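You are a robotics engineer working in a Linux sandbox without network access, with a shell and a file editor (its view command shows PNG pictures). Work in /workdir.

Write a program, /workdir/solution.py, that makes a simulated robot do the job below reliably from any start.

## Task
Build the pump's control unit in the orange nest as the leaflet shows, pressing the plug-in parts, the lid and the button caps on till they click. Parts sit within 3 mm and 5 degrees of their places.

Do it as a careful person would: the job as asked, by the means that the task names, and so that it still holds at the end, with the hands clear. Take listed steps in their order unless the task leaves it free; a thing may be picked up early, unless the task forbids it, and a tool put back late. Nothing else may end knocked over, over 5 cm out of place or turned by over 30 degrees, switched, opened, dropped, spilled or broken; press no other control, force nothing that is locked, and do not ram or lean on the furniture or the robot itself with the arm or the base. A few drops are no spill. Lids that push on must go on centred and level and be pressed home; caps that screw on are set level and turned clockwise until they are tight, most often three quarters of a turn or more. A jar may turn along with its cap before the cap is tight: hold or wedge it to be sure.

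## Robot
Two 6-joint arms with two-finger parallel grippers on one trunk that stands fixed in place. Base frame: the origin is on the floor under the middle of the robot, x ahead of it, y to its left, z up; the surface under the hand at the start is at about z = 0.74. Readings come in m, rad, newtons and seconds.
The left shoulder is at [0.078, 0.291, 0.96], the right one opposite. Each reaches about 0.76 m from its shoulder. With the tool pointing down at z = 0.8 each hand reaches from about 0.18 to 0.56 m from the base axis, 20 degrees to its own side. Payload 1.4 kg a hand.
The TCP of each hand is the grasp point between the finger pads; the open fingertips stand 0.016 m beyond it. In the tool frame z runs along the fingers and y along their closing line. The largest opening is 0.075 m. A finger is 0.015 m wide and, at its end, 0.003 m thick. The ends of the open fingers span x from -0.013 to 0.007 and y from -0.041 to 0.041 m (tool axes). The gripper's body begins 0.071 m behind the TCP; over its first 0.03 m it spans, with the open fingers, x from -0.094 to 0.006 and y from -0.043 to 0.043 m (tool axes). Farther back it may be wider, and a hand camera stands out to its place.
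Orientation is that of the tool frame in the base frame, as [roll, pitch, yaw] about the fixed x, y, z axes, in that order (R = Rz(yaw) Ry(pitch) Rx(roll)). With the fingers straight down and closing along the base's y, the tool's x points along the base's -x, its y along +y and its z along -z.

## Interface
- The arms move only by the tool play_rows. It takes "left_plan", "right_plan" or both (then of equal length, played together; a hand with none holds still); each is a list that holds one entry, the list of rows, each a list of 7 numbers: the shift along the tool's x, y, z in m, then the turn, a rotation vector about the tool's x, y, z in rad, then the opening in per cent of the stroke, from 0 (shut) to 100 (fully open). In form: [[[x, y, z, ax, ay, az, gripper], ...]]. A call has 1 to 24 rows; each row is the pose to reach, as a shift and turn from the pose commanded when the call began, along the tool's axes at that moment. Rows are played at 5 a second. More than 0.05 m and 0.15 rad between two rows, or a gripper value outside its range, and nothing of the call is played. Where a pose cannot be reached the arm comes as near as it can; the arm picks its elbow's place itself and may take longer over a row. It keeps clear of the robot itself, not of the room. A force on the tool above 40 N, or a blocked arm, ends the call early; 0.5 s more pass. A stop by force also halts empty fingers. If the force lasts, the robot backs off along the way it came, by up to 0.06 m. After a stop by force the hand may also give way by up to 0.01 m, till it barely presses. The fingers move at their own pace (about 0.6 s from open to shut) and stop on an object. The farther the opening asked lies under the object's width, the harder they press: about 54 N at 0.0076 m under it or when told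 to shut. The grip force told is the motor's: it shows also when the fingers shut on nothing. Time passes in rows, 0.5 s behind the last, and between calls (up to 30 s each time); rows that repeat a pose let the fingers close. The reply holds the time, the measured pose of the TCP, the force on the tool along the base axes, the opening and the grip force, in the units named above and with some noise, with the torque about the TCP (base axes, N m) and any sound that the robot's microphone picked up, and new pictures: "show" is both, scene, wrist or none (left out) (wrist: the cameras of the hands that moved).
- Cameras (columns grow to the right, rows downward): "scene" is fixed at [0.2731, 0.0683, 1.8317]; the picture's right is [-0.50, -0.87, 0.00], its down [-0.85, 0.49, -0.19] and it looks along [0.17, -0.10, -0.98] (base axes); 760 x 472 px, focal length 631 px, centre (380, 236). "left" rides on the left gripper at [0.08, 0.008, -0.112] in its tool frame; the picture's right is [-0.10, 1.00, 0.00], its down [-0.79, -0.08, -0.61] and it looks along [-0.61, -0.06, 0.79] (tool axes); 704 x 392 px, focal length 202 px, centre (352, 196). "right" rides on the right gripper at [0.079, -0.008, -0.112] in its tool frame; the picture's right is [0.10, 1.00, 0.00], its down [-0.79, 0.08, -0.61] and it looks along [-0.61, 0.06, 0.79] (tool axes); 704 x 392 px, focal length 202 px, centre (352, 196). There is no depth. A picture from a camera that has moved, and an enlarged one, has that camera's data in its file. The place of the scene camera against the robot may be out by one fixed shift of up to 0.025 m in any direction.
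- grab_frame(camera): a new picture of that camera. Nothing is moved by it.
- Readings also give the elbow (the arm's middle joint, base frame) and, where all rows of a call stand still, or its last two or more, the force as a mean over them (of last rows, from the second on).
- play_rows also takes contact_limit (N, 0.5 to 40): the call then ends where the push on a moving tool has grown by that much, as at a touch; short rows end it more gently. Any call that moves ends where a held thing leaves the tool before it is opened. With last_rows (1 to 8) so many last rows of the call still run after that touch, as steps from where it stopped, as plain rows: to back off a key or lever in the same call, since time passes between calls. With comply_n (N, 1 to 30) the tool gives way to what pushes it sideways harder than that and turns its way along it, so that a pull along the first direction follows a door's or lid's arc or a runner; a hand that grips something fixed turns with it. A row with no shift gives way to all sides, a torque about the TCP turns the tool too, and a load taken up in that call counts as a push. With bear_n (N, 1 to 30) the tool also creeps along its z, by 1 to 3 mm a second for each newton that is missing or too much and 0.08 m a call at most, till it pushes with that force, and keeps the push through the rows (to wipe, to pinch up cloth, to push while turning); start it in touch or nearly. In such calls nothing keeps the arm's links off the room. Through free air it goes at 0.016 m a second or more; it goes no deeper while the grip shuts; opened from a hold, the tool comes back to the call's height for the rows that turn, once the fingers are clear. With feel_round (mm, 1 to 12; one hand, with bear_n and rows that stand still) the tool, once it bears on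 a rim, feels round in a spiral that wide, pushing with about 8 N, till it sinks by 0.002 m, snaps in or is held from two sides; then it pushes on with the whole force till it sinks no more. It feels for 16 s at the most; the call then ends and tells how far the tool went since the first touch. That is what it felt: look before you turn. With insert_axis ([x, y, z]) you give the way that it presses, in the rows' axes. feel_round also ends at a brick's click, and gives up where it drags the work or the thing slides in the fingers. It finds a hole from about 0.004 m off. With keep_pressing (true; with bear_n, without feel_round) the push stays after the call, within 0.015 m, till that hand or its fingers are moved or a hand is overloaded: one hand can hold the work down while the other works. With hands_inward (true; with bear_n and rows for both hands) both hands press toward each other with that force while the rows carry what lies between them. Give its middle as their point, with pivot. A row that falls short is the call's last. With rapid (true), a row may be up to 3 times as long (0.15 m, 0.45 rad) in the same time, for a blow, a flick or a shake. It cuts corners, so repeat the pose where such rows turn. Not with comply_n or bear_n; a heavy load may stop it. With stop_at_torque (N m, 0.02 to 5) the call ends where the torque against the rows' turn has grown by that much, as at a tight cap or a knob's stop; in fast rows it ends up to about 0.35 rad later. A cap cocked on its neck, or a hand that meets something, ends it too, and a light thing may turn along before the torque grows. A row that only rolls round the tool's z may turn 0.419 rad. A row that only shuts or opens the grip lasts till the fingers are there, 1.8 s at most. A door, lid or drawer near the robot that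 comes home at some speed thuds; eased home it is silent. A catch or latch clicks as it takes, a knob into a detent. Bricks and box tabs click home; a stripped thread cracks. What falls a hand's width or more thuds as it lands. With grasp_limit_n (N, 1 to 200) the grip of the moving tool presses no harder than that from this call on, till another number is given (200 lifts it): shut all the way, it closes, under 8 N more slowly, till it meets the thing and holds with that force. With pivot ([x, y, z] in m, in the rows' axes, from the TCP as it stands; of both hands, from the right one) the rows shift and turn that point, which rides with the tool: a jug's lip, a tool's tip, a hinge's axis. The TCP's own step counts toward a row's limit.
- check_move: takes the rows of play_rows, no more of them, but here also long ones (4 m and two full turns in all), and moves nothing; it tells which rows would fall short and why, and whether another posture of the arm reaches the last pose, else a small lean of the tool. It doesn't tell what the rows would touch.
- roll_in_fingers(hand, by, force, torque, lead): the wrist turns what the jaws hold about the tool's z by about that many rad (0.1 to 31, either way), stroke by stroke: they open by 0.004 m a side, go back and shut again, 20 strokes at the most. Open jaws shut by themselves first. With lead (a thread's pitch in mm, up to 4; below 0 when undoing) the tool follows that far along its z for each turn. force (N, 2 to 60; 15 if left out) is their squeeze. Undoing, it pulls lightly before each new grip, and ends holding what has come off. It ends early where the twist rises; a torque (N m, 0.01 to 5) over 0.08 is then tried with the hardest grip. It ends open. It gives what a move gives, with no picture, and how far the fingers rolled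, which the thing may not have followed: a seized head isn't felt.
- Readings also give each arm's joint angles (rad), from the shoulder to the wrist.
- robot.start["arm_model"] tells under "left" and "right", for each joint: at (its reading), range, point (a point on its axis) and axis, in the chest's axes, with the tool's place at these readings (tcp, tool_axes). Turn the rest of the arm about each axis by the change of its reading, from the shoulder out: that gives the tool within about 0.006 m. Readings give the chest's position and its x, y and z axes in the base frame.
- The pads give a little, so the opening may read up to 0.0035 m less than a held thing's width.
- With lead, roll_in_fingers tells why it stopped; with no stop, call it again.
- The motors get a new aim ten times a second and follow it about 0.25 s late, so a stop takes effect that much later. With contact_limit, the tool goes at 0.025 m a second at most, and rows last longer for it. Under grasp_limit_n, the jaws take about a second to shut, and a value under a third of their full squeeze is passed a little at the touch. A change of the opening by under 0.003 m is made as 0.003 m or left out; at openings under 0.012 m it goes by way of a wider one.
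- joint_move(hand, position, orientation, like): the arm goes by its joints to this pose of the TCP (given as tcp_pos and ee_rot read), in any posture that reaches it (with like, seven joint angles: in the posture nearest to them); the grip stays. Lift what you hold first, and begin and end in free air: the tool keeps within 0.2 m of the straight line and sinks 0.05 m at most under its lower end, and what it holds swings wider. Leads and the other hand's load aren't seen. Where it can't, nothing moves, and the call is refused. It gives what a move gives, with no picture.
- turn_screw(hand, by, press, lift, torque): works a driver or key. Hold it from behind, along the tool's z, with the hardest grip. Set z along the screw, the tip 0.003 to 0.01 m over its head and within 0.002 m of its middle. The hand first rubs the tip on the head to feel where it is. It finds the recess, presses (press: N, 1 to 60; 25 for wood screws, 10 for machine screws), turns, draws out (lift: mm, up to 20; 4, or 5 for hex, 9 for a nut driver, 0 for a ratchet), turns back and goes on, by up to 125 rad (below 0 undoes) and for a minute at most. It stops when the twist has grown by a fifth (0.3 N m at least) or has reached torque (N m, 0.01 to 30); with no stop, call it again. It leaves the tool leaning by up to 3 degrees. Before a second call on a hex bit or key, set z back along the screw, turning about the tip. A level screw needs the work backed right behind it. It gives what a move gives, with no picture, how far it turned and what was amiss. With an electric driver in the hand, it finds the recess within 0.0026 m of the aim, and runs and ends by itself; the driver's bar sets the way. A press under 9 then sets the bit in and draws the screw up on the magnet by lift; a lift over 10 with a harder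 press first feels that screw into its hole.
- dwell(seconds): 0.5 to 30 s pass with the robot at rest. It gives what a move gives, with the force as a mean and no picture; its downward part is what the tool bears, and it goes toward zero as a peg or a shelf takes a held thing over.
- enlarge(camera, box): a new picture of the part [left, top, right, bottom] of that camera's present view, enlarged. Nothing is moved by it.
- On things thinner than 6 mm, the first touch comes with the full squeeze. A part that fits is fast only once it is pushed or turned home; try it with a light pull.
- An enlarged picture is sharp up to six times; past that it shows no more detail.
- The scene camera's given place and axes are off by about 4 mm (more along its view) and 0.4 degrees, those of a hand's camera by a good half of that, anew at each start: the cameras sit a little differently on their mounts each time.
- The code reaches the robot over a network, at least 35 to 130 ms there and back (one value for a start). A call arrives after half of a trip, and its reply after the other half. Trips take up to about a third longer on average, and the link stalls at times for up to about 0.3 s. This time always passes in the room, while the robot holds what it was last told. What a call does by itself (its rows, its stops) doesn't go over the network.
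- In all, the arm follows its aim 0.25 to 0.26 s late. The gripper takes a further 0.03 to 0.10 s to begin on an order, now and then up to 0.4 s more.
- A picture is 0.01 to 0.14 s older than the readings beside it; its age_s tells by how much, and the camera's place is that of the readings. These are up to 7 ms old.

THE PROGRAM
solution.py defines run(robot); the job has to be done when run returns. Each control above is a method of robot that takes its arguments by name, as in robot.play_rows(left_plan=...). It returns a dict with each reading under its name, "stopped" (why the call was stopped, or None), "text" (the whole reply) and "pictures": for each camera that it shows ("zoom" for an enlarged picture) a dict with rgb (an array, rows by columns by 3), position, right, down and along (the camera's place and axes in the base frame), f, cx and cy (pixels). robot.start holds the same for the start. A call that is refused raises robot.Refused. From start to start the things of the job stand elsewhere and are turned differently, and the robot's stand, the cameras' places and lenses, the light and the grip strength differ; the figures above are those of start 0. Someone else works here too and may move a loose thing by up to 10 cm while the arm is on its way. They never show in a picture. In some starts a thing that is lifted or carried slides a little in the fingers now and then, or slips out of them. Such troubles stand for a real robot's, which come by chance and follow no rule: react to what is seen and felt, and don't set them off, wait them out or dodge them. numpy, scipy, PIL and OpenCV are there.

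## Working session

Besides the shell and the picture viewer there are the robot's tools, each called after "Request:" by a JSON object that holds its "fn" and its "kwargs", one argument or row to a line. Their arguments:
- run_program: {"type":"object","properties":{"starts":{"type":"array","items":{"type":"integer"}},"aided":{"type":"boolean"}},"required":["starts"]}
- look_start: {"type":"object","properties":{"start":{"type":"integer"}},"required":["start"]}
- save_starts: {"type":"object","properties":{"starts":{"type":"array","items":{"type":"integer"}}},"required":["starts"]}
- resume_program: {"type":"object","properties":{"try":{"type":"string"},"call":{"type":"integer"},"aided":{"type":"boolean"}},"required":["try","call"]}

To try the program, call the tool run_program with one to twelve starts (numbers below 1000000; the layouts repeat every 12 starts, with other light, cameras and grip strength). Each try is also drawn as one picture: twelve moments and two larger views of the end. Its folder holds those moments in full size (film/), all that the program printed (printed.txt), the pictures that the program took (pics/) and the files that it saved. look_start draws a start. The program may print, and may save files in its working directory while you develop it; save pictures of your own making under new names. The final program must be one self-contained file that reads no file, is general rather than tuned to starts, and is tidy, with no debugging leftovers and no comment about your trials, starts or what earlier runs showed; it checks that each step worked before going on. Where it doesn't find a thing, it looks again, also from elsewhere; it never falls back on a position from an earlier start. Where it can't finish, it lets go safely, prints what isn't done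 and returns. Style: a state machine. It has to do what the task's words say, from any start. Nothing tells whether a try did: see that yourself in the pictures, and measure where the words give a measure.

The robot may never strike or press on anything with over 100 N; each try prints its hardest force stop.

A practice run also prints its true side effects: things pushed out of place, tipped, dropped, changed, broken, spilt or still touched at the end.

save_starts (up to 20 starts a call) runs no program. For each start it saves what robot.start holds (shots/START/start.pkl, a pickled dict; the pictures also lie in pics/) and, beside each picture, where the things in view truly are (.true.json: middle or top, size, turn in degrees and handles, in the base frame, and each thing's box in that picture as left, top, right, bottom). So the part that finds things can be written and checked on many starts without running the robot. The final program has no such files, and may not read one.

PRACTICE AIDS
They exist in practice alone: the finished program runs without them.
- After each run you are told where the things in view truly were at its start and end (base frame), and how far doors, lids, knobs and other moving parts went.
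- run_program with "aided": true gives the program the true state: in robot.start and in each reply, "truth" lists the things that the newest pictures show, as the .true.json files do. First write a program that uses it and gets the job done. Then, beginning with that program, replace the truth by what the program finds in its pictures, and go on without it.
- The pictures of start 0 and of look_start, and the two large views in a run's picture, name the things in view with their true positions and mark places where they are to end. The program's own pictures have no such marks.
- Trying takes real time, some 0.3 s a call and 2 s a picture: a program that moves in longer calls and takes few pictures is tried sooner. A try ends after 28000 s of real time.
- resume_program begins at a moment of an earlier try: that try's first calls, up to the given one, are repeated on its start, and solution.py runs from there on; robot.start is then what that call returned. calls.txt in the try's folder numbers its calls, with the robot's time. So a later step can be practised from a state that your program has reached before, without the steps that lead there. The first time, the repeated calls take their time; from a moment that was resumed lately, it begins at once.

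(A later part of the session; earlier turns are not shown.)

```bash
cd /workdir; ls; ls dev runs; cat dev/geo.py dev/col.py dev/solid.py
```

```text
dev
pics
runs
shots
solution.py
start0
v
dev:
col.py
ex1.py
ex2.py
ex3.py
ex4.py
ex5.py
fit.py
geo.py
kin0.py
mont.py
pm.py
rect.py
solid.py
t1.py
t2.py
t3.py
t4.py
t5.py

runs:
002_start6
004_start0
005_start2
005_start8
006_start10
006_start2
006_start4
006_start8
007_start2
008_start2
import math
import numpy as np
import cv2
from scipy.spatial.transform import Rotation

MM = 0.001
DEG = math.pi / 180


# ---------------------------------------------------------------- rigid motions

def rot(axis, angle):
    c, s = math.cos(angle), math.sin(angle)
    if axis == 'x':
        return np.array([[1, 0, 0], [0, c, -s], [0, s, c]])
    if axis == 'y':
        return np.array([[c, 0, s], [0, 1, 0], [-s, 0, c]])
    return np.array([[c, -s, 0], [s, c, 0], [0, 0, 1]])


def pose(R=None, p=(0, 0, 0)):
    T = np.eye(4)
    if R is not None:
        T[:3, :3] = R
    T[:3, 3] = p
    return T


def inv(T):
    return pose(T[:3, :3].T, -T[:3, :3].T @ T[:3, 3])


def apply(T, points):
    return np.asarray(points) @ T[:3, :3].T + T[:3, 3]


def from_twist(v):
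    """Pose from a shift and a rotation vector."""
    return pose(Rotation.from_rotvec(v[3:]).as_matrix(), v[:3])


def to_twist(T):
    return np.r_[T[:3, 3], Rotation.from_matrix(T[:3, :3]).as_rotvec()]


def shifted(T, by):
    return pose(T[:3, :3], T[:3, 3] + by)


def unit(v):
    return v / np.maximum(np.linalg.norm(v, axis=-1, keepdims=True), 1e-12)

# How faces look when they point up and when they point sideways.
LOOKS = {
    'table': ((150, 125, 88), (150, 125, 88)),
    'hidden': ((50, 50, 50), (50, 50, 50)),
    'finger': ((50, 48, 44), (50, 48, 44)),
    'black': ((80, 80, 80), (28, 27, 24)),
    'white': ((240, 240, 225), (165, 155, 130)),
    'metal': ((190, 190, 190), (110, 90, 65)),
    'orange': ((245, 130, 55), (165, 75, 25)),
    'green': ((30, 130, 65), (15, 55, 25)),
    'yellow': ((220, 180, 30), (150, 115, 15)),
    'red': ((210, 40, 35), (130, 25, 15)),
    'brown': ((130, 75, 50), (65, 35, 18)),
    'navy': ((30, 55, 150), (22, 32, 85)),
    'blue': ((85, 175, 210), (45, 105, 120)),
}
COLOURS = list(LOOKS)
TOPS, SIDES = np.array(list(LOOKS.values()), float).transpose(1, 0, 2)


# ---------------------------------------------------------------- solids

class Solid:
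    """A convex piece of a part, bounded by planes, less an optional convex hole."""

    def __init__(self, colour, corners, normals, offsets, hole, bevel):
        self.colour, self.hole, self.bevel = colour, hole, bevel * MM
        scale = np.linalg.norm(normals, axis=1)
        self.normals, self.offsets = normals / scale[:, None], offsets / scale
        self.corners, self.lo, self.hi = corners, corners.min(0), corners.max(0)

    def span(self, origin, rays):
        """Where rays enter and leave, and the normals facing them there."""
        rate = rays @ self.normals.T
        rate = np.where(np.abs(rate) < 1e-9, 1e-9, rate)
        t = (self.offsets - self.normals @ origin) / rate
        enter, leave = np.where(rate < 0, t, -np.inf), np.where(rate > 0, t, np.inf)
        return enter.max(1), leave.min(1), self.normals[enter.argmax(1)], -self.normals[leave.argmin(1)]

    def distance(self, points):
        d = (points @ self.normals.T - self.offsets).max(-1)
        if self.hole:
            walls = self.hole.normals[2:]
            out = (points @ walls.T - self.hole.offsets[2:]).max(-1)
            d = np.maximum(d, -np.maximum(out, self.hole.lo[2] - points[..., 2] if self.hole.lo[2] > self.lo[2] else -1))
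        return d


class Block(Solid):
    """A box given in mm. With flare its sides lean out by that much towards the top
    (one number, or four for -x, +x, -y, +y)."""

    def __init__(self, colour, x, y, z, hole=None, bevel=0.0, flare=0.0):
        a, b, c, d = np.ones(4) * flare
        height = z[1] - z[0]
        corners = np.array([(x[i] + k * (-a, b)[i], y[j] + k * (-c, d)[j], z[k])
                            for k in (0, 1) for i, j in ((0, 0), (1, 0), (1, 1), (0, 1))]) * MM
        normals = np.array([(0, 0, -1), (0, 0, 1), (0, -height, -c), (height, 0, -b), (0, height, -d), (-height, 0, -a)],
                           float)
        super().__init__(colour, corners, normals, (normals * corners[[0, 4, 0, 1, 2, 3]]).sum(1), hole, bevel)

    def outline(self, eye, step):
        """Points on the edges, with their directions."""
        points, tangents = [], []
        for k in range(4):
            after = (k + 1) % 4
            for i, j, faces in ((k, after, [0, k + 2]), (k + 4, after + 4, [1, k + 2]),
                                (after, after + 4, [k + 2, after + 2])):
                start, run = self.corners[i], self.corners[j] - self.corners[i]
                count = int(math.sqrt(run @ run) / step + 0.5)
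                if self.bevel:
                    a, b = self.normals[faces] @ (eye - start)
                    m = unit(np.abs([b, a]) if a * b < 0 else np.ones(2))
                    start = start + self.bevel * (m - 1) @ self.normals[faces]
                points.append(start + np.outer((np.arange(count) + 0.5) / max(count, 1), run))
                tangents.append(np.tile(unit(run), (count, 1)))
        return points, tangents


class Drum(Solid):
    """A cylinder along z, given in mm. With flare its radius grows by that much towards the top."""

    def __init__(self, colour, centre, radius, z, hole=None, bevel=0.0, flare=0.0):
        self.centre, self.radii = np.array(centre, float) * MM, np.array([radius, radius + flare]) * MM
        angle = np.arange(20) * math.pi / 10
        out = np.c_[np.cos(angle), np.sin(angle)]
        corners = np.concatenate([np.c_[self.centre + r * out, np.full(20, h * MM)] for r, h in zip(self.radii, z)])
        normals = np.r_[[(0, 0, -1), (0, 0, 1)], np.c_[out, np.full(20, -flare / (z[1] - z[0]))]]
        offsets = (normals * corners[np.r_[0, 20, 0:20]]).sum(1) - np.r_[0, 0, np.full(20, 0.006 * radius * MM)]
        super().__init__(colour, corners, normals, offsets, hole, bevel)

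    def outline(self, eye, step):
        """Points on the rims and on the two contour lines, with their directions."""
        points, tangents = [], []
        o = eye[:2] - self.centre
        for radius, z, up in zip(self.radii, (self.lo[2], self.hi[2]), (-1, 1)):
            count = max(8, int(2 * math.pi * radius / step))
            angle = 2 * math.pi * (np.arange(count) + 0.5) / count
            out = np.c_[np.cos(angle), np.sin(angle)]
            a, b = out @ o - radius, np.full(count, up * (eye[2] - z))
            inset = self.bevel * (unit(np.where((a * b < 0)[:, None], np.abs(np.c_[b, a]), 1.0)) - 1)
            points.append(np.c_[self.centre + out * (radius + inset[:, :1]), z + up * inset[:, 1]])
            tangents.append(np.c_[-out[:, 1], out[:, 0], np.zeros(count)])
        height = self.hi[2] - self.lo[2]
        count = int(height / step + 0.5)
        if np.hypot(*o) > radius == self.radii[0] and count:
            z = self.lo[2] + height * (np.arange(count) + 0.5) / count
            for side in (-1, 1):
                angle = math.atan2(o[1], o[0]) + side * math.acos(radius / np.hypot(*o))
                xy = self.centre + radius * np.array([math.cos(angle), math.sin(angle)])
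                points.append(np.c_[np.tile(xy, (count, 1)), z])
                tangents.append(np.tile([0, 0, 1.0], (count, 1)))
        return points, tangents


def cast(bodies, eye, rays):
    """First hits of rays on bodies (pairs of solids and pose): range, normal and colour."""
    reach = np.full(len(rays), np.inf)
    normal = np.zeros((len(rays), 3))
    colour = np.full(len(rays), COLOURS.index('table'))
    for solids, T in bodies:
        R = T[:3, :3]
        origin, local = (eye - T[:3, 3]) @ R, rays @ R
        for solid in solids:
            middle = (solid.lo + solid.hi) / 2 - origin
            aside = middle @ middle - (local @ middle) ** 2
            near = np.flatnonzero(aside < ((solid.hi - solid.lo) ** 2).sum() / 4)
            if not len(near):
                continue
            t0, t1, n, _ = solid.span(origin, local[near])
            if solid.hole:
                h0, h1, _, m = solid.hole.span(origin, local[near])
                inside = (h0 <= t0 + 1e-7) & (t0 < h1)
                t0, n = np.where(inside, h1, t0), np.where(inside[:, None], m, n)
            hit = (t0 < t1 - 1e-7) & (t0 > 0) & (t0 < reach[near])
            near = near[hit]
            reach[near], normal[near], colour[near] = t0[hit], n[hit] @ R.T, COLOURS.index(solid.colour)
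    return reach, normal, colour
```

```bash
cd /workdir; cat dev/fit.py dev/pm.py dev/kin0.py dev/ex5.py
```

```text
# ---------------------------------------------------------------- fitting solids to pictures

class Picture:
    """A picture with its camera's pose; colours are scaled so that the bench looks the same in all."""

    def __init__(self, rgb, T, f, cx, cy):
        self.rgb, self.T, self.f = rgb, T, f
        self.centre = np.array([cx, cy], float)
        self.size = np.array(rgb.shape[1::-1])
        self.eye = T[:3, 3]

    def project(self, points):
        p = (points - self.eye) @ self.T[:3, :3]
        return self.centre + self.f * p[..., :2] / np.maximum(p[..., 2:], 1e-3)

    def rays(self, uv):
        flat = (np.atleast_2d(uv) - self.centre) / self.f
        return unit(np.c_[flat, np.ones(len(flat))] @ self.T[:3, :3].T)

    def contains(self, uv, margin=2):
        return ((uv > margin) & (uv < self.size - margin)).all(-1)

    def grain(self, point):
        """Metres to a pixel at that point."""
        return max((point - self.eye) @ self.T[:3, 2], 0.02) / self.f

    def sample(self, uv):
        return cv2.remap(self.rgb, (uv - 0.5).astype(np.float32), None, cv2.INTER_LINEAR,
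                         borderMode=cv2.BORDER_REPLICATE)

    def reduced(self, by):
        if by <= 1:
            return self
        w, h = self.size // by
        rgb = cv2.resize(self.rgb[:h * by, :w * by], (w, h), interpolation=cv2.INTER_AREA)
        return Picture(rgb, self.T, self.f / by, *(self.centre / by))


def tone(rgb):
    return np.log(rgb + 15.0)


def all_edges(solids, eye, step):
    points, tangents = [], []
    for solid in solids:
        for piece in filter(None, (solid, solid.hole)):
            p, t = piece.outline(eye, step)
            points += p
            tangents += t
    return np.concatenate(points), np.concatenate(tangents)


class Edges:
    """The edges of a body that a picture should show, and the change of colour across each."""

    def __init__(self, solids, T, picture, others, step):
        points, tangents = all_edges(solids, apply(inv(T), picture.eye), step)
        world = apply(T, points)
        keep = np.flatnonzero(picture.contains(picture.project(world)))
        bodies = [(solids, T)] + others
        sight = world[keep] - picture.eye
        reach = np.linalg.norm(sight, axis=1)
        clear = cast(bodies, picture.eye, unit(sight))[0] > reach - 0.6 * MM - 3 * max(s.bevel for s in solids)
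        keep, sight = keep[clear], sight[clear]
        along = tangents[keep] @ T[:3, :3].T
        across = np.cross(unit(sight), along)
        steep = np.linalg.norm(across, axis=1) > 0.25
        across = unit(across) * (0.3 * MM + 0.5 * max(s.bevel for s in solids))
        (ra, na, ca), (rb, nb, cb) = (cast(bodies, picture.eye, unit(sight + s * across)) for s in (-1, 1))
        change = tone(shade(cb, nb)) - tone(shade(ca, na))
        hidden = (ca == COLOURS.index('hidden')) | (cb == COLOURS.index('hidden'))
        good = steep & ~hidden & (np.linalg.norm(change, axis=1) > 0.2)
        self.index = keep[good]
        self.points, self.change = points[self.index], change[good]
        world = world[self.index]
        self.uv = picture.project(world)
        run = unit(picture.project(world + along[good] * 1e-4) - self.uv)
        self.normal = np.c_[-run[:, 1], run[:, 0]]
        towards = picture.project(world + across[good]) - self.uv
        self.normal *= np.sign((self.normal * towards).sum(1))[:, None]
        self.picture = picture

    def find(self, reach):
        """Keeps the best few steps in colour within `reach` pixels across each edge."""
        offsets = np.arange(-reach - 3, reach + 4)
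        line = self.uv[:, None] + offsets[None, :, None] * self.normal[:, None]
        run = (self.normal[:, ::-1] * [1, -1])[:, None]
        profile = sum(self.picture.sample(line + k * run) for k in (-1.2, 0, 1.2)) / 3
        slope = np.linalg.norm(profile[:, 3:-1] - profile[:, 1:-3], axis=2)
        before, here, after = slope[:, :-2], slope[:, 1:-1], slope[:, 2:]
        change = tone(profile[:, 5:-1]) - tone(profile[:, 1:-5])
        size, wanted = np.linalg.norm(change, axis=2), np.linalg.norm(self.change, axis=1)[:, None]
        agree = np.clip((unit(change) * unit(self.change)[:, None]).sum(2), 0, 1)
        strength = np.clip((size - 0.06) / (0.05 + 0.35 * wanted), 0, 1) * (0.08 + 0.92 * agree ** 2)
        strength *= (here > before) & (here >= after)
        place = offsets[3:-3] + 0.5 * (before - after) / np.minimum(before + after - 2 * here, -1e-6)
        best = np.argsort(-strength, axis=1)[:, :4]
        self.places = np.take_along_axis(place, best, 1)
        self.strengths = np.take_along_axis(strength, best, 1)

    def misfit(self, T, spread):
        """Distances in pixels to the likeliest steps, their weights, and their rates with T's twist."""
        picture = self.picture
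        p = (apply(T, self.points) - picture.eye) @ picture.T[:3, :3]
        uv = picture.centre + picture.f * p[:, :2] / p[:, 2:]
        gaps = self.places - ((uv - self.uv) * self.normal).sum(1)[:, None]
        weights = self.strengths / (1 + (gaps / spread) ** 2) ** 2
        pick = np.arange(len(p)), weights.argmax(1)
        pull = np.c_[self.normal, -(self.normal * p[:, :2]).sum(1) / p[:, 2]] * picture.f / p[:, 2:]
        pull = pull @ picture.T[:3, :3].T @ T[:3, :3]
        return gaps[pick], weights[pick], np.c_[pull, np.cross(self.points, pull)]


def extent(solids):
    return np.min([s.lo for s in solids], 0), np.max([s.hi for s in solids], 0)


def edge_step(solids, count):
    lo, hi = extent(solids)
    return np.linalg.norm(hi - lo) / count


def fit(solids, T, pictures, others, prior, reach):
    """Pulls a body's edges onto the pictures' from up to `reach` metres off.

    prior is a pose and the information on a twist from it. Returns the pose, the pictures'
    information on its twist, and the share of the expected edges that were found."""
    mean, weight = prior
    middle = apply(T, np.mean(extent(solids), 0))
    while True:
        last = reach < 1.01 * MM
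        sets = []
        for picture in pictures:
            picture = picture.reduced(int(reach / picture.grain(middle) / 7))
            edges = Edges(solids, T, picture, others, edge_step(solids, 60 if last else 35))
            if len(edges.points) > 8:
                grain = picture.grain(middle)
                edges.find(max(3, int(reach / grain + 1)))
                sets.append((edges, grain))
        if not sets:
            return T, np.zeros((6, 6)), 0.0
        for share in (0.7, 0.5, 0.35, 0.25, 0.25, 0.25):
            info, pull, found, count = np.zeros((6, 6)), np.zeros(6), 0.0, 0
            for edges, grain in sets:
                spread = max(share * reach / grain, 1.2)
                gap, w, J = edges.misfit(T, spread)
                found, count = found + w.sum(), count + len(w)
                w = w * min(1, 30 / len(w)) / (0.25 * spread) ** 2
                info += J.T @ (J * w[:, None])
                pull += J.T @ (gap * w)
            T = T @ from_twist(np.linalg.solve(info + weight, pull - weight @ to_twist(inv(mean) @ T)))
        if last:
            return T, info, found / count
        reach = max(reach / 2.5, MM)


def search(solids, guesses, picture, others, reach):
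    """Slides each guessed pose over the picture by up to `reach` metres; returns (score, pose), best first."""
    centre = np.mean(extent(solids), 0)
    middle = apply(guesses[0], centre)
    cell = min(edge_step(solids, 32), 2.5 * MM)
    picture = picture.reduced(int(cell / picture.grain(middle) + 0.5))
    radius = int(reach / picture.grain(middle)) + 1
    image = cv2.GaussianBlur(tone(picture.rgb), (0, 0), 0.8)
    slope = np.concatenate([cv2.Sobel(image, cv2.CV_32F, *d) / 8 for d in ((1, 0), (0, 1))], axis=2)
    slope /= np.sqrt((slope ** 2).sum(2, keepdims=True) + 0.05 ** 2)
    slope = np.pad(slope, ((radius, radius), (radius, radius), (0, 0)))
    width = 2 * radius + 1
    away = np.hypot(*np.mgrid[-radius:radius + 1, -radius:radius + 1]) / radius
    results = []
    for T in guesses:
        edges = Edges(solids, T, picture, others, edge_step(solids, 20))
        if len(edges.points) < 8:
            continue
        wanted = (edges.normal[:, :, None] * unit(edges.change)[:, None]).reshape(-1, 6).astype(np.float32)
        score = sum(slope[v:v + width, u:u + width] @ w for (u, v), w in zip(edges.uv.astype(int), wanted))
        score = score / (len(wanted) + 8) - 0.05 * away ** 2
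        v, u = np.unravel_index(score.argmax(), score.shape)
        middle = apply(T, centre)
        ray = picture.rays(picture.project(middle) + [u - radius, v - radius])[0]
        old = middle - picture.eye
        results.append((score[v, u], T, ray, old))
    results.sort(key=lambda r: -r[0])
    return results


def shade(colour, normal):
    """The colour that a face is expected to have."""
    up = np.where(normal.any(1), np.clip(normal[:, 2], 0, 1), 1)[:, None]
    return TOPS[colour] * up + SIDES[colour] * (1 - up)
# parametric models for the bundle adjustment
Box=Block
def frame(col,cx,cy,a,b,z0,z1,w,c=0,d=0):
    X,Y=(cx-a-w,cx+a+w),(cy-b-w,cy+b+w);x,y=(cx-a,cx+a),(cy-b,cy+b)
    if not c: return [Box(col,X,Y,(z0,z1),Box(col,x,y,(z0,z1)))]
    return [Box(col,X,Y,(z0,z1-d),Box(col,x,y,(z0,z1-d))),Box(col,X,Y,(z1-d,z1),Box(col,x,y,(z1-d,z1),flare=c))]
def m_case(p):
    S=[Box('black',(-68,68),(-52,52),(0,p['fl']))]+frame('black',0,0,68-p['w'],52-p['w'],p['fl'],p['h'],p['w'],p['c'],p['d'])+frame('white',p['px'],p['py'],p['pa'],p['pb'],p['fl'],p['ph'],p['pw'],p['pc'],p['pd'])
    for x,y in ((-1,-1),(-1,1),(1,-1),(1,1),(0,0)):
        c=(p['bx']+x*p['ba'],y*p['bb'])
        S.append(Drum('black',c,p['br'],(p['fl'],p['bh'])))
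        r=p['gr'] if x>0 else p['gs']
        if x*y>0: S+= [Drum('white',c,r,(p['bh'],p['gh'])),Drum('white',c,r,(p['gh'],p['th']),flare=-p['tr'])]
    return S
P_case=dict(h=20,w=3,c=1.3,d=1.5,fl=3,px=-52,py=0,pa=7.4,pb=30.4,ph=12,pw=2.2,pc=1,pd=1.2,bx=10.5,ba=43.5,bb=36,br=6,bh=8,gr=3.2,gs=2.4,gh=16,tr=1.5,th=18)
def m_board(p):
    t=p['t']
    S=[Box('green',(-51.5,51.5),(-p['b'],p['b']),(0,t))]
    for k in 'rfd': S+=frame('white',p[k+'x'],p[k+'y'],p[k+'a'],p[k+'b'],t,p['sh'],p['w'],p['c'],p['d'])
    c=(p['cx'],p['cy']);z=p['ch']-p['d']
    S.append(Drum('white',c,p['cr']+p['cw'],(t,z),Drum('white',c,p['cr'],(t,z))))
    S.append(Drum('white',c,p['cr']+p['cw'],(z,p['ch']),Drum('white',c,p['cr'],(z,p['ch']),flare=p['c'])))
    S.append(Box('yellow',(p['tx']-p['ta'],p['tx']+p['ta']),(p['ty']-p['tb'],p['ty']+p['tb']),(t,p['th']),bevel=1))
    S.append(Box('black',(p['tx']-p['ka'],p['tx']+p['ka']),(p['ty']-p['kb'],p['ty']+p['kb']),(t,p['kh']),bevel=0.6))
    return S
P_board=dict(t=1.8,b=45,rx=-24.5,ry=-34,ra=11.3,rb=6.8,fx=35.5,fy=12,fa=12.3,fb=6.3,dx=-12.5,dy=28,da=16.3,db=6.3,sh=8.8,w=2.1,c=1,d=1.2,cx=33.5,cy=-27,cr=10.3,cw=2.6,ch=8.8,tx=-0.5,ty=-8,ta=11,tb=10,th=25.8,ka=12.3,kb=3.8,kh=27.3)
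def m_nest(p):
    return [Box('metal',(-p['A'],p['A']),(-p['B'],p['B']),(-p['t'],0),bevel=1.5)]+frame('orange',0,0,p['a'],p['b'],0,p['h'],p['w'],p['c'],p['d'])
P_nest=dict(A=94,B=78,t=8,a=68.6,b=52.6,h=10,w=8,c=2,d=2.5)
def m_lid(p):
    h=p['h']
    S=[Box('blue',(-68,68),(-52,52),(p['z0'],h)),Box('blue',(-64.6,64.6),(-48.6,48.6),(0,p['z0'])),
       *frame('blue',p['wx'],p['wy'],p['wa'],p['wb'],h,p['wh'],p['ww']),
       Box('hidden',(p['wx']-p['wa'],p['wx']+p['wa']),(p['wy']-p['wb'],p['wy']+p['wb']),(h,p['wh']-2)),
       Box('black',(-p['la'],p['la']),(p['l0'],p['l1']),(h,h+0.2)),
       Box('hidden',(26,50),(52,71),(h-26,h-2))]
    for k in (-1.5,-0.5,0.5,1.5): S+=[Drum('white',(k*p['sp'],p['sy']),p['sr'],(h,p['sh']-p['sd'])),Drum('white',(k*p['sp'],p['sy']),p['sr'],(p['sh']-p['sd'],p['sh']),flare=-p['sc'])]
    return S
P_lid=dict(h=35,z0=5.9,wx=-2,wy=28,wa=21.7,wb=12.8,wh=46,ww=2.3,la=61.8,l0=-46.8,l1=2.8,sp=30,sy=-20,sr=3.8,sh=44,sd=1.2,sc=1.2)
def m_sink(p):
    a,b,h=p['a'],p['b'],p['h']
    S=[Box('metal',(-p['c'],p['c']),(-b,b),(0,h))]
    n=11
    for k in range(n):
        y=-b+(2*b-p['t'])*k/(n-1);S.append(Box('metal',(-a,a),(y,y+p['t']),(0,h)))
    return S
P_sink=dict(a=7,b=30,h=32,c=2,t=1.8)
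def m_cap(p): return [Drum('navy',(0,0),p['r'],(0,p['h']),bevel=p['v'])]
P_cap=dict(r=10,h=30,v=1.0)
def m_relay(p): return [Box('orange',(-p['a'],p['a']),(-p['b'],p['b']),(0,p['h']),bevel=p['v'])]
P_relay=dict(a=11,b=6.5,h=24,v=0.6)
def m_fuse(p): return [Box('brown',(-p['a'],p['a']),(-p['b'],p['b']),(0,p['h']),bevel=p['v'])]
P_fuse=dict(a=12,b=6,h=19,v=0.6)
def m_disp(p): return [Box('black',(-p['a'],p['a']),(-p['b'],p['b']),(0,p['h']),bevel=0.5),Box('white',(-20,20),(-p['B'],p['B']),(p['h'],p['H']),bevel=0.5),Box('black',(-p['fa'],p['fa']),(-p['fb'],p['fb']),(p['H'],p['H']+0.1))]
P_disp=dict(a=16,b=6,h=23,B=11,H=33.8,fa=19.8,fb=10.8)
def m_btn(p): return [Drum('white',(0,0),p['r'],(0,p['h']-p['d'])),Drum('white',(0,0),p['r'],(p['h']-p['d'],p['h']),flare=-p['c'])]
P_btn=dict(r=8,h=12,c=1.2,d=1.2)
PM={'black case':(m_case,P_case),'circuit board':(m_board,P_board),'nest':(m_nest,P_nest),'blue lid':(m_lid,P_lid),'heat sink':(m_sink,P_sink),'capacitor':(m_cap,P_cap),'relay':(m_relay,P_relay),'fuse carrier':(m_fuse,P_fuse),'number display':(m_disp,P_disp),'white button cap':(m_btn,P_btn)}
def mkpic(p,white=None):
    C=pose(np.array([p['right'],p['down'],p['along']]).T,p['position'])
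    C[:3,:3]=Rotation.from_matrix(C[:3,:3]).as_matrix()
    return Picture(p['rgb'].astype('f4'),C,p['f'],p['cx'],p['cy'])
def draw(pic,solids,T,others=[],k=1,step=None):
    im=cv2.resize(np.clip(pic.rgb,0,255).astype('uint8'),None,fx=k,fy=k,interpolation=cv2.INTER_CUBIC)
    e=Edges(solids,T,pic,others,step or edge_step(solids,60))
    if len(e.points):
        e.find(4);g,w,J=e.misfit(T,1.5)
        for (u,v),ww in zip(e.uv*k,w): cv2.circle(im,(int(u*16-8),int(v*16-8)),18,(0,255,0) if ww>0.4 else (255,0,255),-1,cv2.LINE_AA,4)
    return im
def info6(sp,sr): return np.diag(1/np.r_[np.ones(3)*sp,np.ones(3)*sr]**2)
def ba(mk,P,views,free,iters=4,sig=1.5,reach=5,verbose=True):
    """views: list of [pic,T,others]"""
    for it in range(iters):
        S=mk(P);H=np.eye(len(free))/sig**2*0.05;g=np.zeros(len(free));keep=[];res=[]
        for v in views:
            pic,T,oth=v[:3]
            step=edge_step(S,90);eye=apply(inv(T),pic.eye)
            e=Edges(S,T,pic,oth,step);e.find(reach)
            gap,w,J=e.misfit(T,max(1.2,reach/2.5));res.append(np.average(np.abs(gap),weights=w))
            base=all_edges(S,eye,step)[0];K=np.zeros((len(gap),len(free)))
            for i,k in enumerate(free):
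                q=all_edges(mk({**P,k:P[k]+1e-4}),eye,step)[0]
                if q.shape==base.shape: K[:,i]=((q-base)[e.index]*J[:,:3]).sum(1)/1e-4
            A=J.T@(J*w[:,None])+info6(0.01,0.1)*0.1;B=J.T@(K*w[:,None]);Ai=np.linalg.inv(A)
            H+=K.T@(K*w[:,None])-B.T@Ai@B;g+=K.T@(gap*w)-B.T@Ai@(J.T@(gap*w));keep.append((Ai,B,J.T@(gap*w)))
        d=np.linalg.solve(H,g)
        for k,x in zip(free,d): P[k]+=x
        for v,(Ai,B,b) in zip(views,keep): v[1]=v[1]@from_twist(Ai@(b-B@d))
    if verbose:
        sd=np.sqrt(np.diag(np.linalg.inv(H)))
        print(' '.join(f'{k}={P[k]:.2f}'+(f'(±{s:.1f})' if s>0.3 else '') for k,s in zip(free,sd)),'res',np.round(np.mean(res),2))
import numpy as np, math
from scipy.spatial.transform import Rotation as Ro
def rot(axis,a):
    return Ro.from_rotvec(np.eye(3)['xyz'.index(axis)]*a).as_matrix()
def pose(R=None,p=(0,0,0)):
    T=np.eye(4)
    if R is not None: T[:3,:3]=R
    T[:3,3]=p
    return T
def inv(T):
    return pose(T[:3,:3].T,-T[:3,:3].T@T[:3,3])
DOWN=np.diag([-1.,1,-1])
SIDE={'left':1,'right':-1}
LO=np.array([-2.583,-1.536,0.035,-1.536,0.035,-2.059]);HI=np.array([3.019,2.059,3.054,1.536,3.107,2.059])
def ik(hand,T):
    s=SIDE[hand];R=T[:3,:3]
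    W=T[:3,3]-R@np.array([0.044,0,0.1663])-np.array([0.06,0.3*s,0.96])
    az=math.atan2(W[1],W[0]);r=math.hypot(W[0],W[1])-0.02
    M=rot('z',-az)@R
    z=M[:,2]
    pit=math.atan2(-z[0],-z[2])
    N=rot('y',-pit)@M
    roll=math.atan2(N[1,2],-N[2,2])
    K=rot('x',-roll)@N@DOWN
    spin=math.atan2(K[1,0],K[0,0])
    x=r+0.074*math.sin(pit);h=W[2]+0.074*math.cos(pit)
    L1=0.264;L2=math.hypot(0.245,0.06);b=math.atan2(0.06,0.245)
    c=(x*x+h*h-L1*L1-L2*L2)/(2*L1*L2)
    if abs(c)>1: return None
    e=math.acos(c)
    q2=math.atan2(x,h)-math.atan2(L2*math.sin(e),L1+L2*c)
    q3=e+b
    q4=pit+math.pi-q2-q3
    q=np.array([-s*az,q2,q3,q4,math.pi/2+s*roll,s*spin])
    return q
def ok(q,m=0.03): return q is not None and np.all(q>LO+m) and np.all(q<HI-m)
def tool(r,h): return pose(Ro.from_euler('xyz',r[h+'_ee_rot']).as_matrix(),r[h+'_tcp_pos'])
def q7(q): return [float(v) for v in np.insert(q,2,0)]
def project(p,X):
    d=np.asarray(X)-p['position'];z=d@p['along']
    return np.stack([p['cx']+p['f']*(d@p['right'])/z,p['cy']+p['f']*(d@p['down'])/z],-1)
import pickle
LOG=[]
AX=[2,1,1,1,0,2]
def fk(h,q):
    s=SIDE[h];T=pose(rot('z',-s*q[0]),[0.06,0.3*s,0.96])
    T=T@pose(rot('y',q[1]),[0.02,0,0])@pose(rot('y',q[2]-np.pi/2),[0,0,0.264])@pose(rot('y',q[3]-np.pi/2),[0.245,0,0.06])
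    return T@pose(rot('x',s*(q[4]-np.pi/2)),[0,0,-0.074])@pose(rot('z',s*q[5]))@pose(DOWN,[-0.044,0,-0.1663])
def run(robot):
    np.set_printoptions(precision=2,suppress=True,linewidth=200)
    h='left';st={}
    def jm(T):
        q=ik(h,T);assert ok(q),q;st['c']=T
        return robot.joint_move(hand=h,position=T[:3,3].tolist(),orientation=Ro.from_matrix(T[:3,:3]).as_euler('xyz').tolist(),like=q7(q))
    def rows(Ts,g=0,tag='',**kw):
        R=[]
        for T in Ts:
            D=inv(st['c'])@T;R.append([*D[:3,3].tolist(),*Ro.from_matrix(D[:3,:3]).as_rotvec().tolist(),g])
        r=robot.play_rows(**{h+'_plan':[R]},**kw);st['c']=Ts[-1]
        LOG.append((tag,Ts[-1],r));return r
    def rep(tag,r):
        M=tool(r,h);print(tag,r['clock'],'cmd',st['c'][:3,3]*1000,'p',M[:3,3]*1000,'dq',np.degrees(ik(h,M)-ik(h,st['c'])),'F',r[h+'_contact_force'],r.get(h+'_mean force'),r['stopped'])
    for T0 in (pose(rot('y',-0.15)@DOWN,[0.5,0.4,0.83]),pose(rot('x',0.6)@rot('z',1.4)@DOWN,[0.36,0.4,0.83])):
        r=jm(T0);rep('jm',r)
        for k in range(2):
            r=robot.dwell(seconds=1+4*k);rep('dwell',r)
        q0=ik(h,T0)
        for j in range(6):
            for a in [0.5,1,1.5,2,2.5,2.6,2.7,2.2,1.7,1.2,0.7,0.2,-0.3,-0.8,-0.9,-1,0]:
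                q=q0.copy();q[j]+=math.radians(a)
                r=rows([fk(h,q)],tag=('stair',j,a))
    T0=pose(rot('y',-0.15)@DOWN,[0.5,0.42,0.78]);r=jm(T0);rep('jm',r)
    for dz in list(range(-10,-90,-6))+[-60,-30,0]:
        T=T0.copy();T[2,3]+=dz/1000;r=rows([T]*3,tag=('press',dz));rep('press',r)
        if r['stopped']: print(r['text']);break
    pickle.dump(LOG,open('log.pkl','wb'))
```

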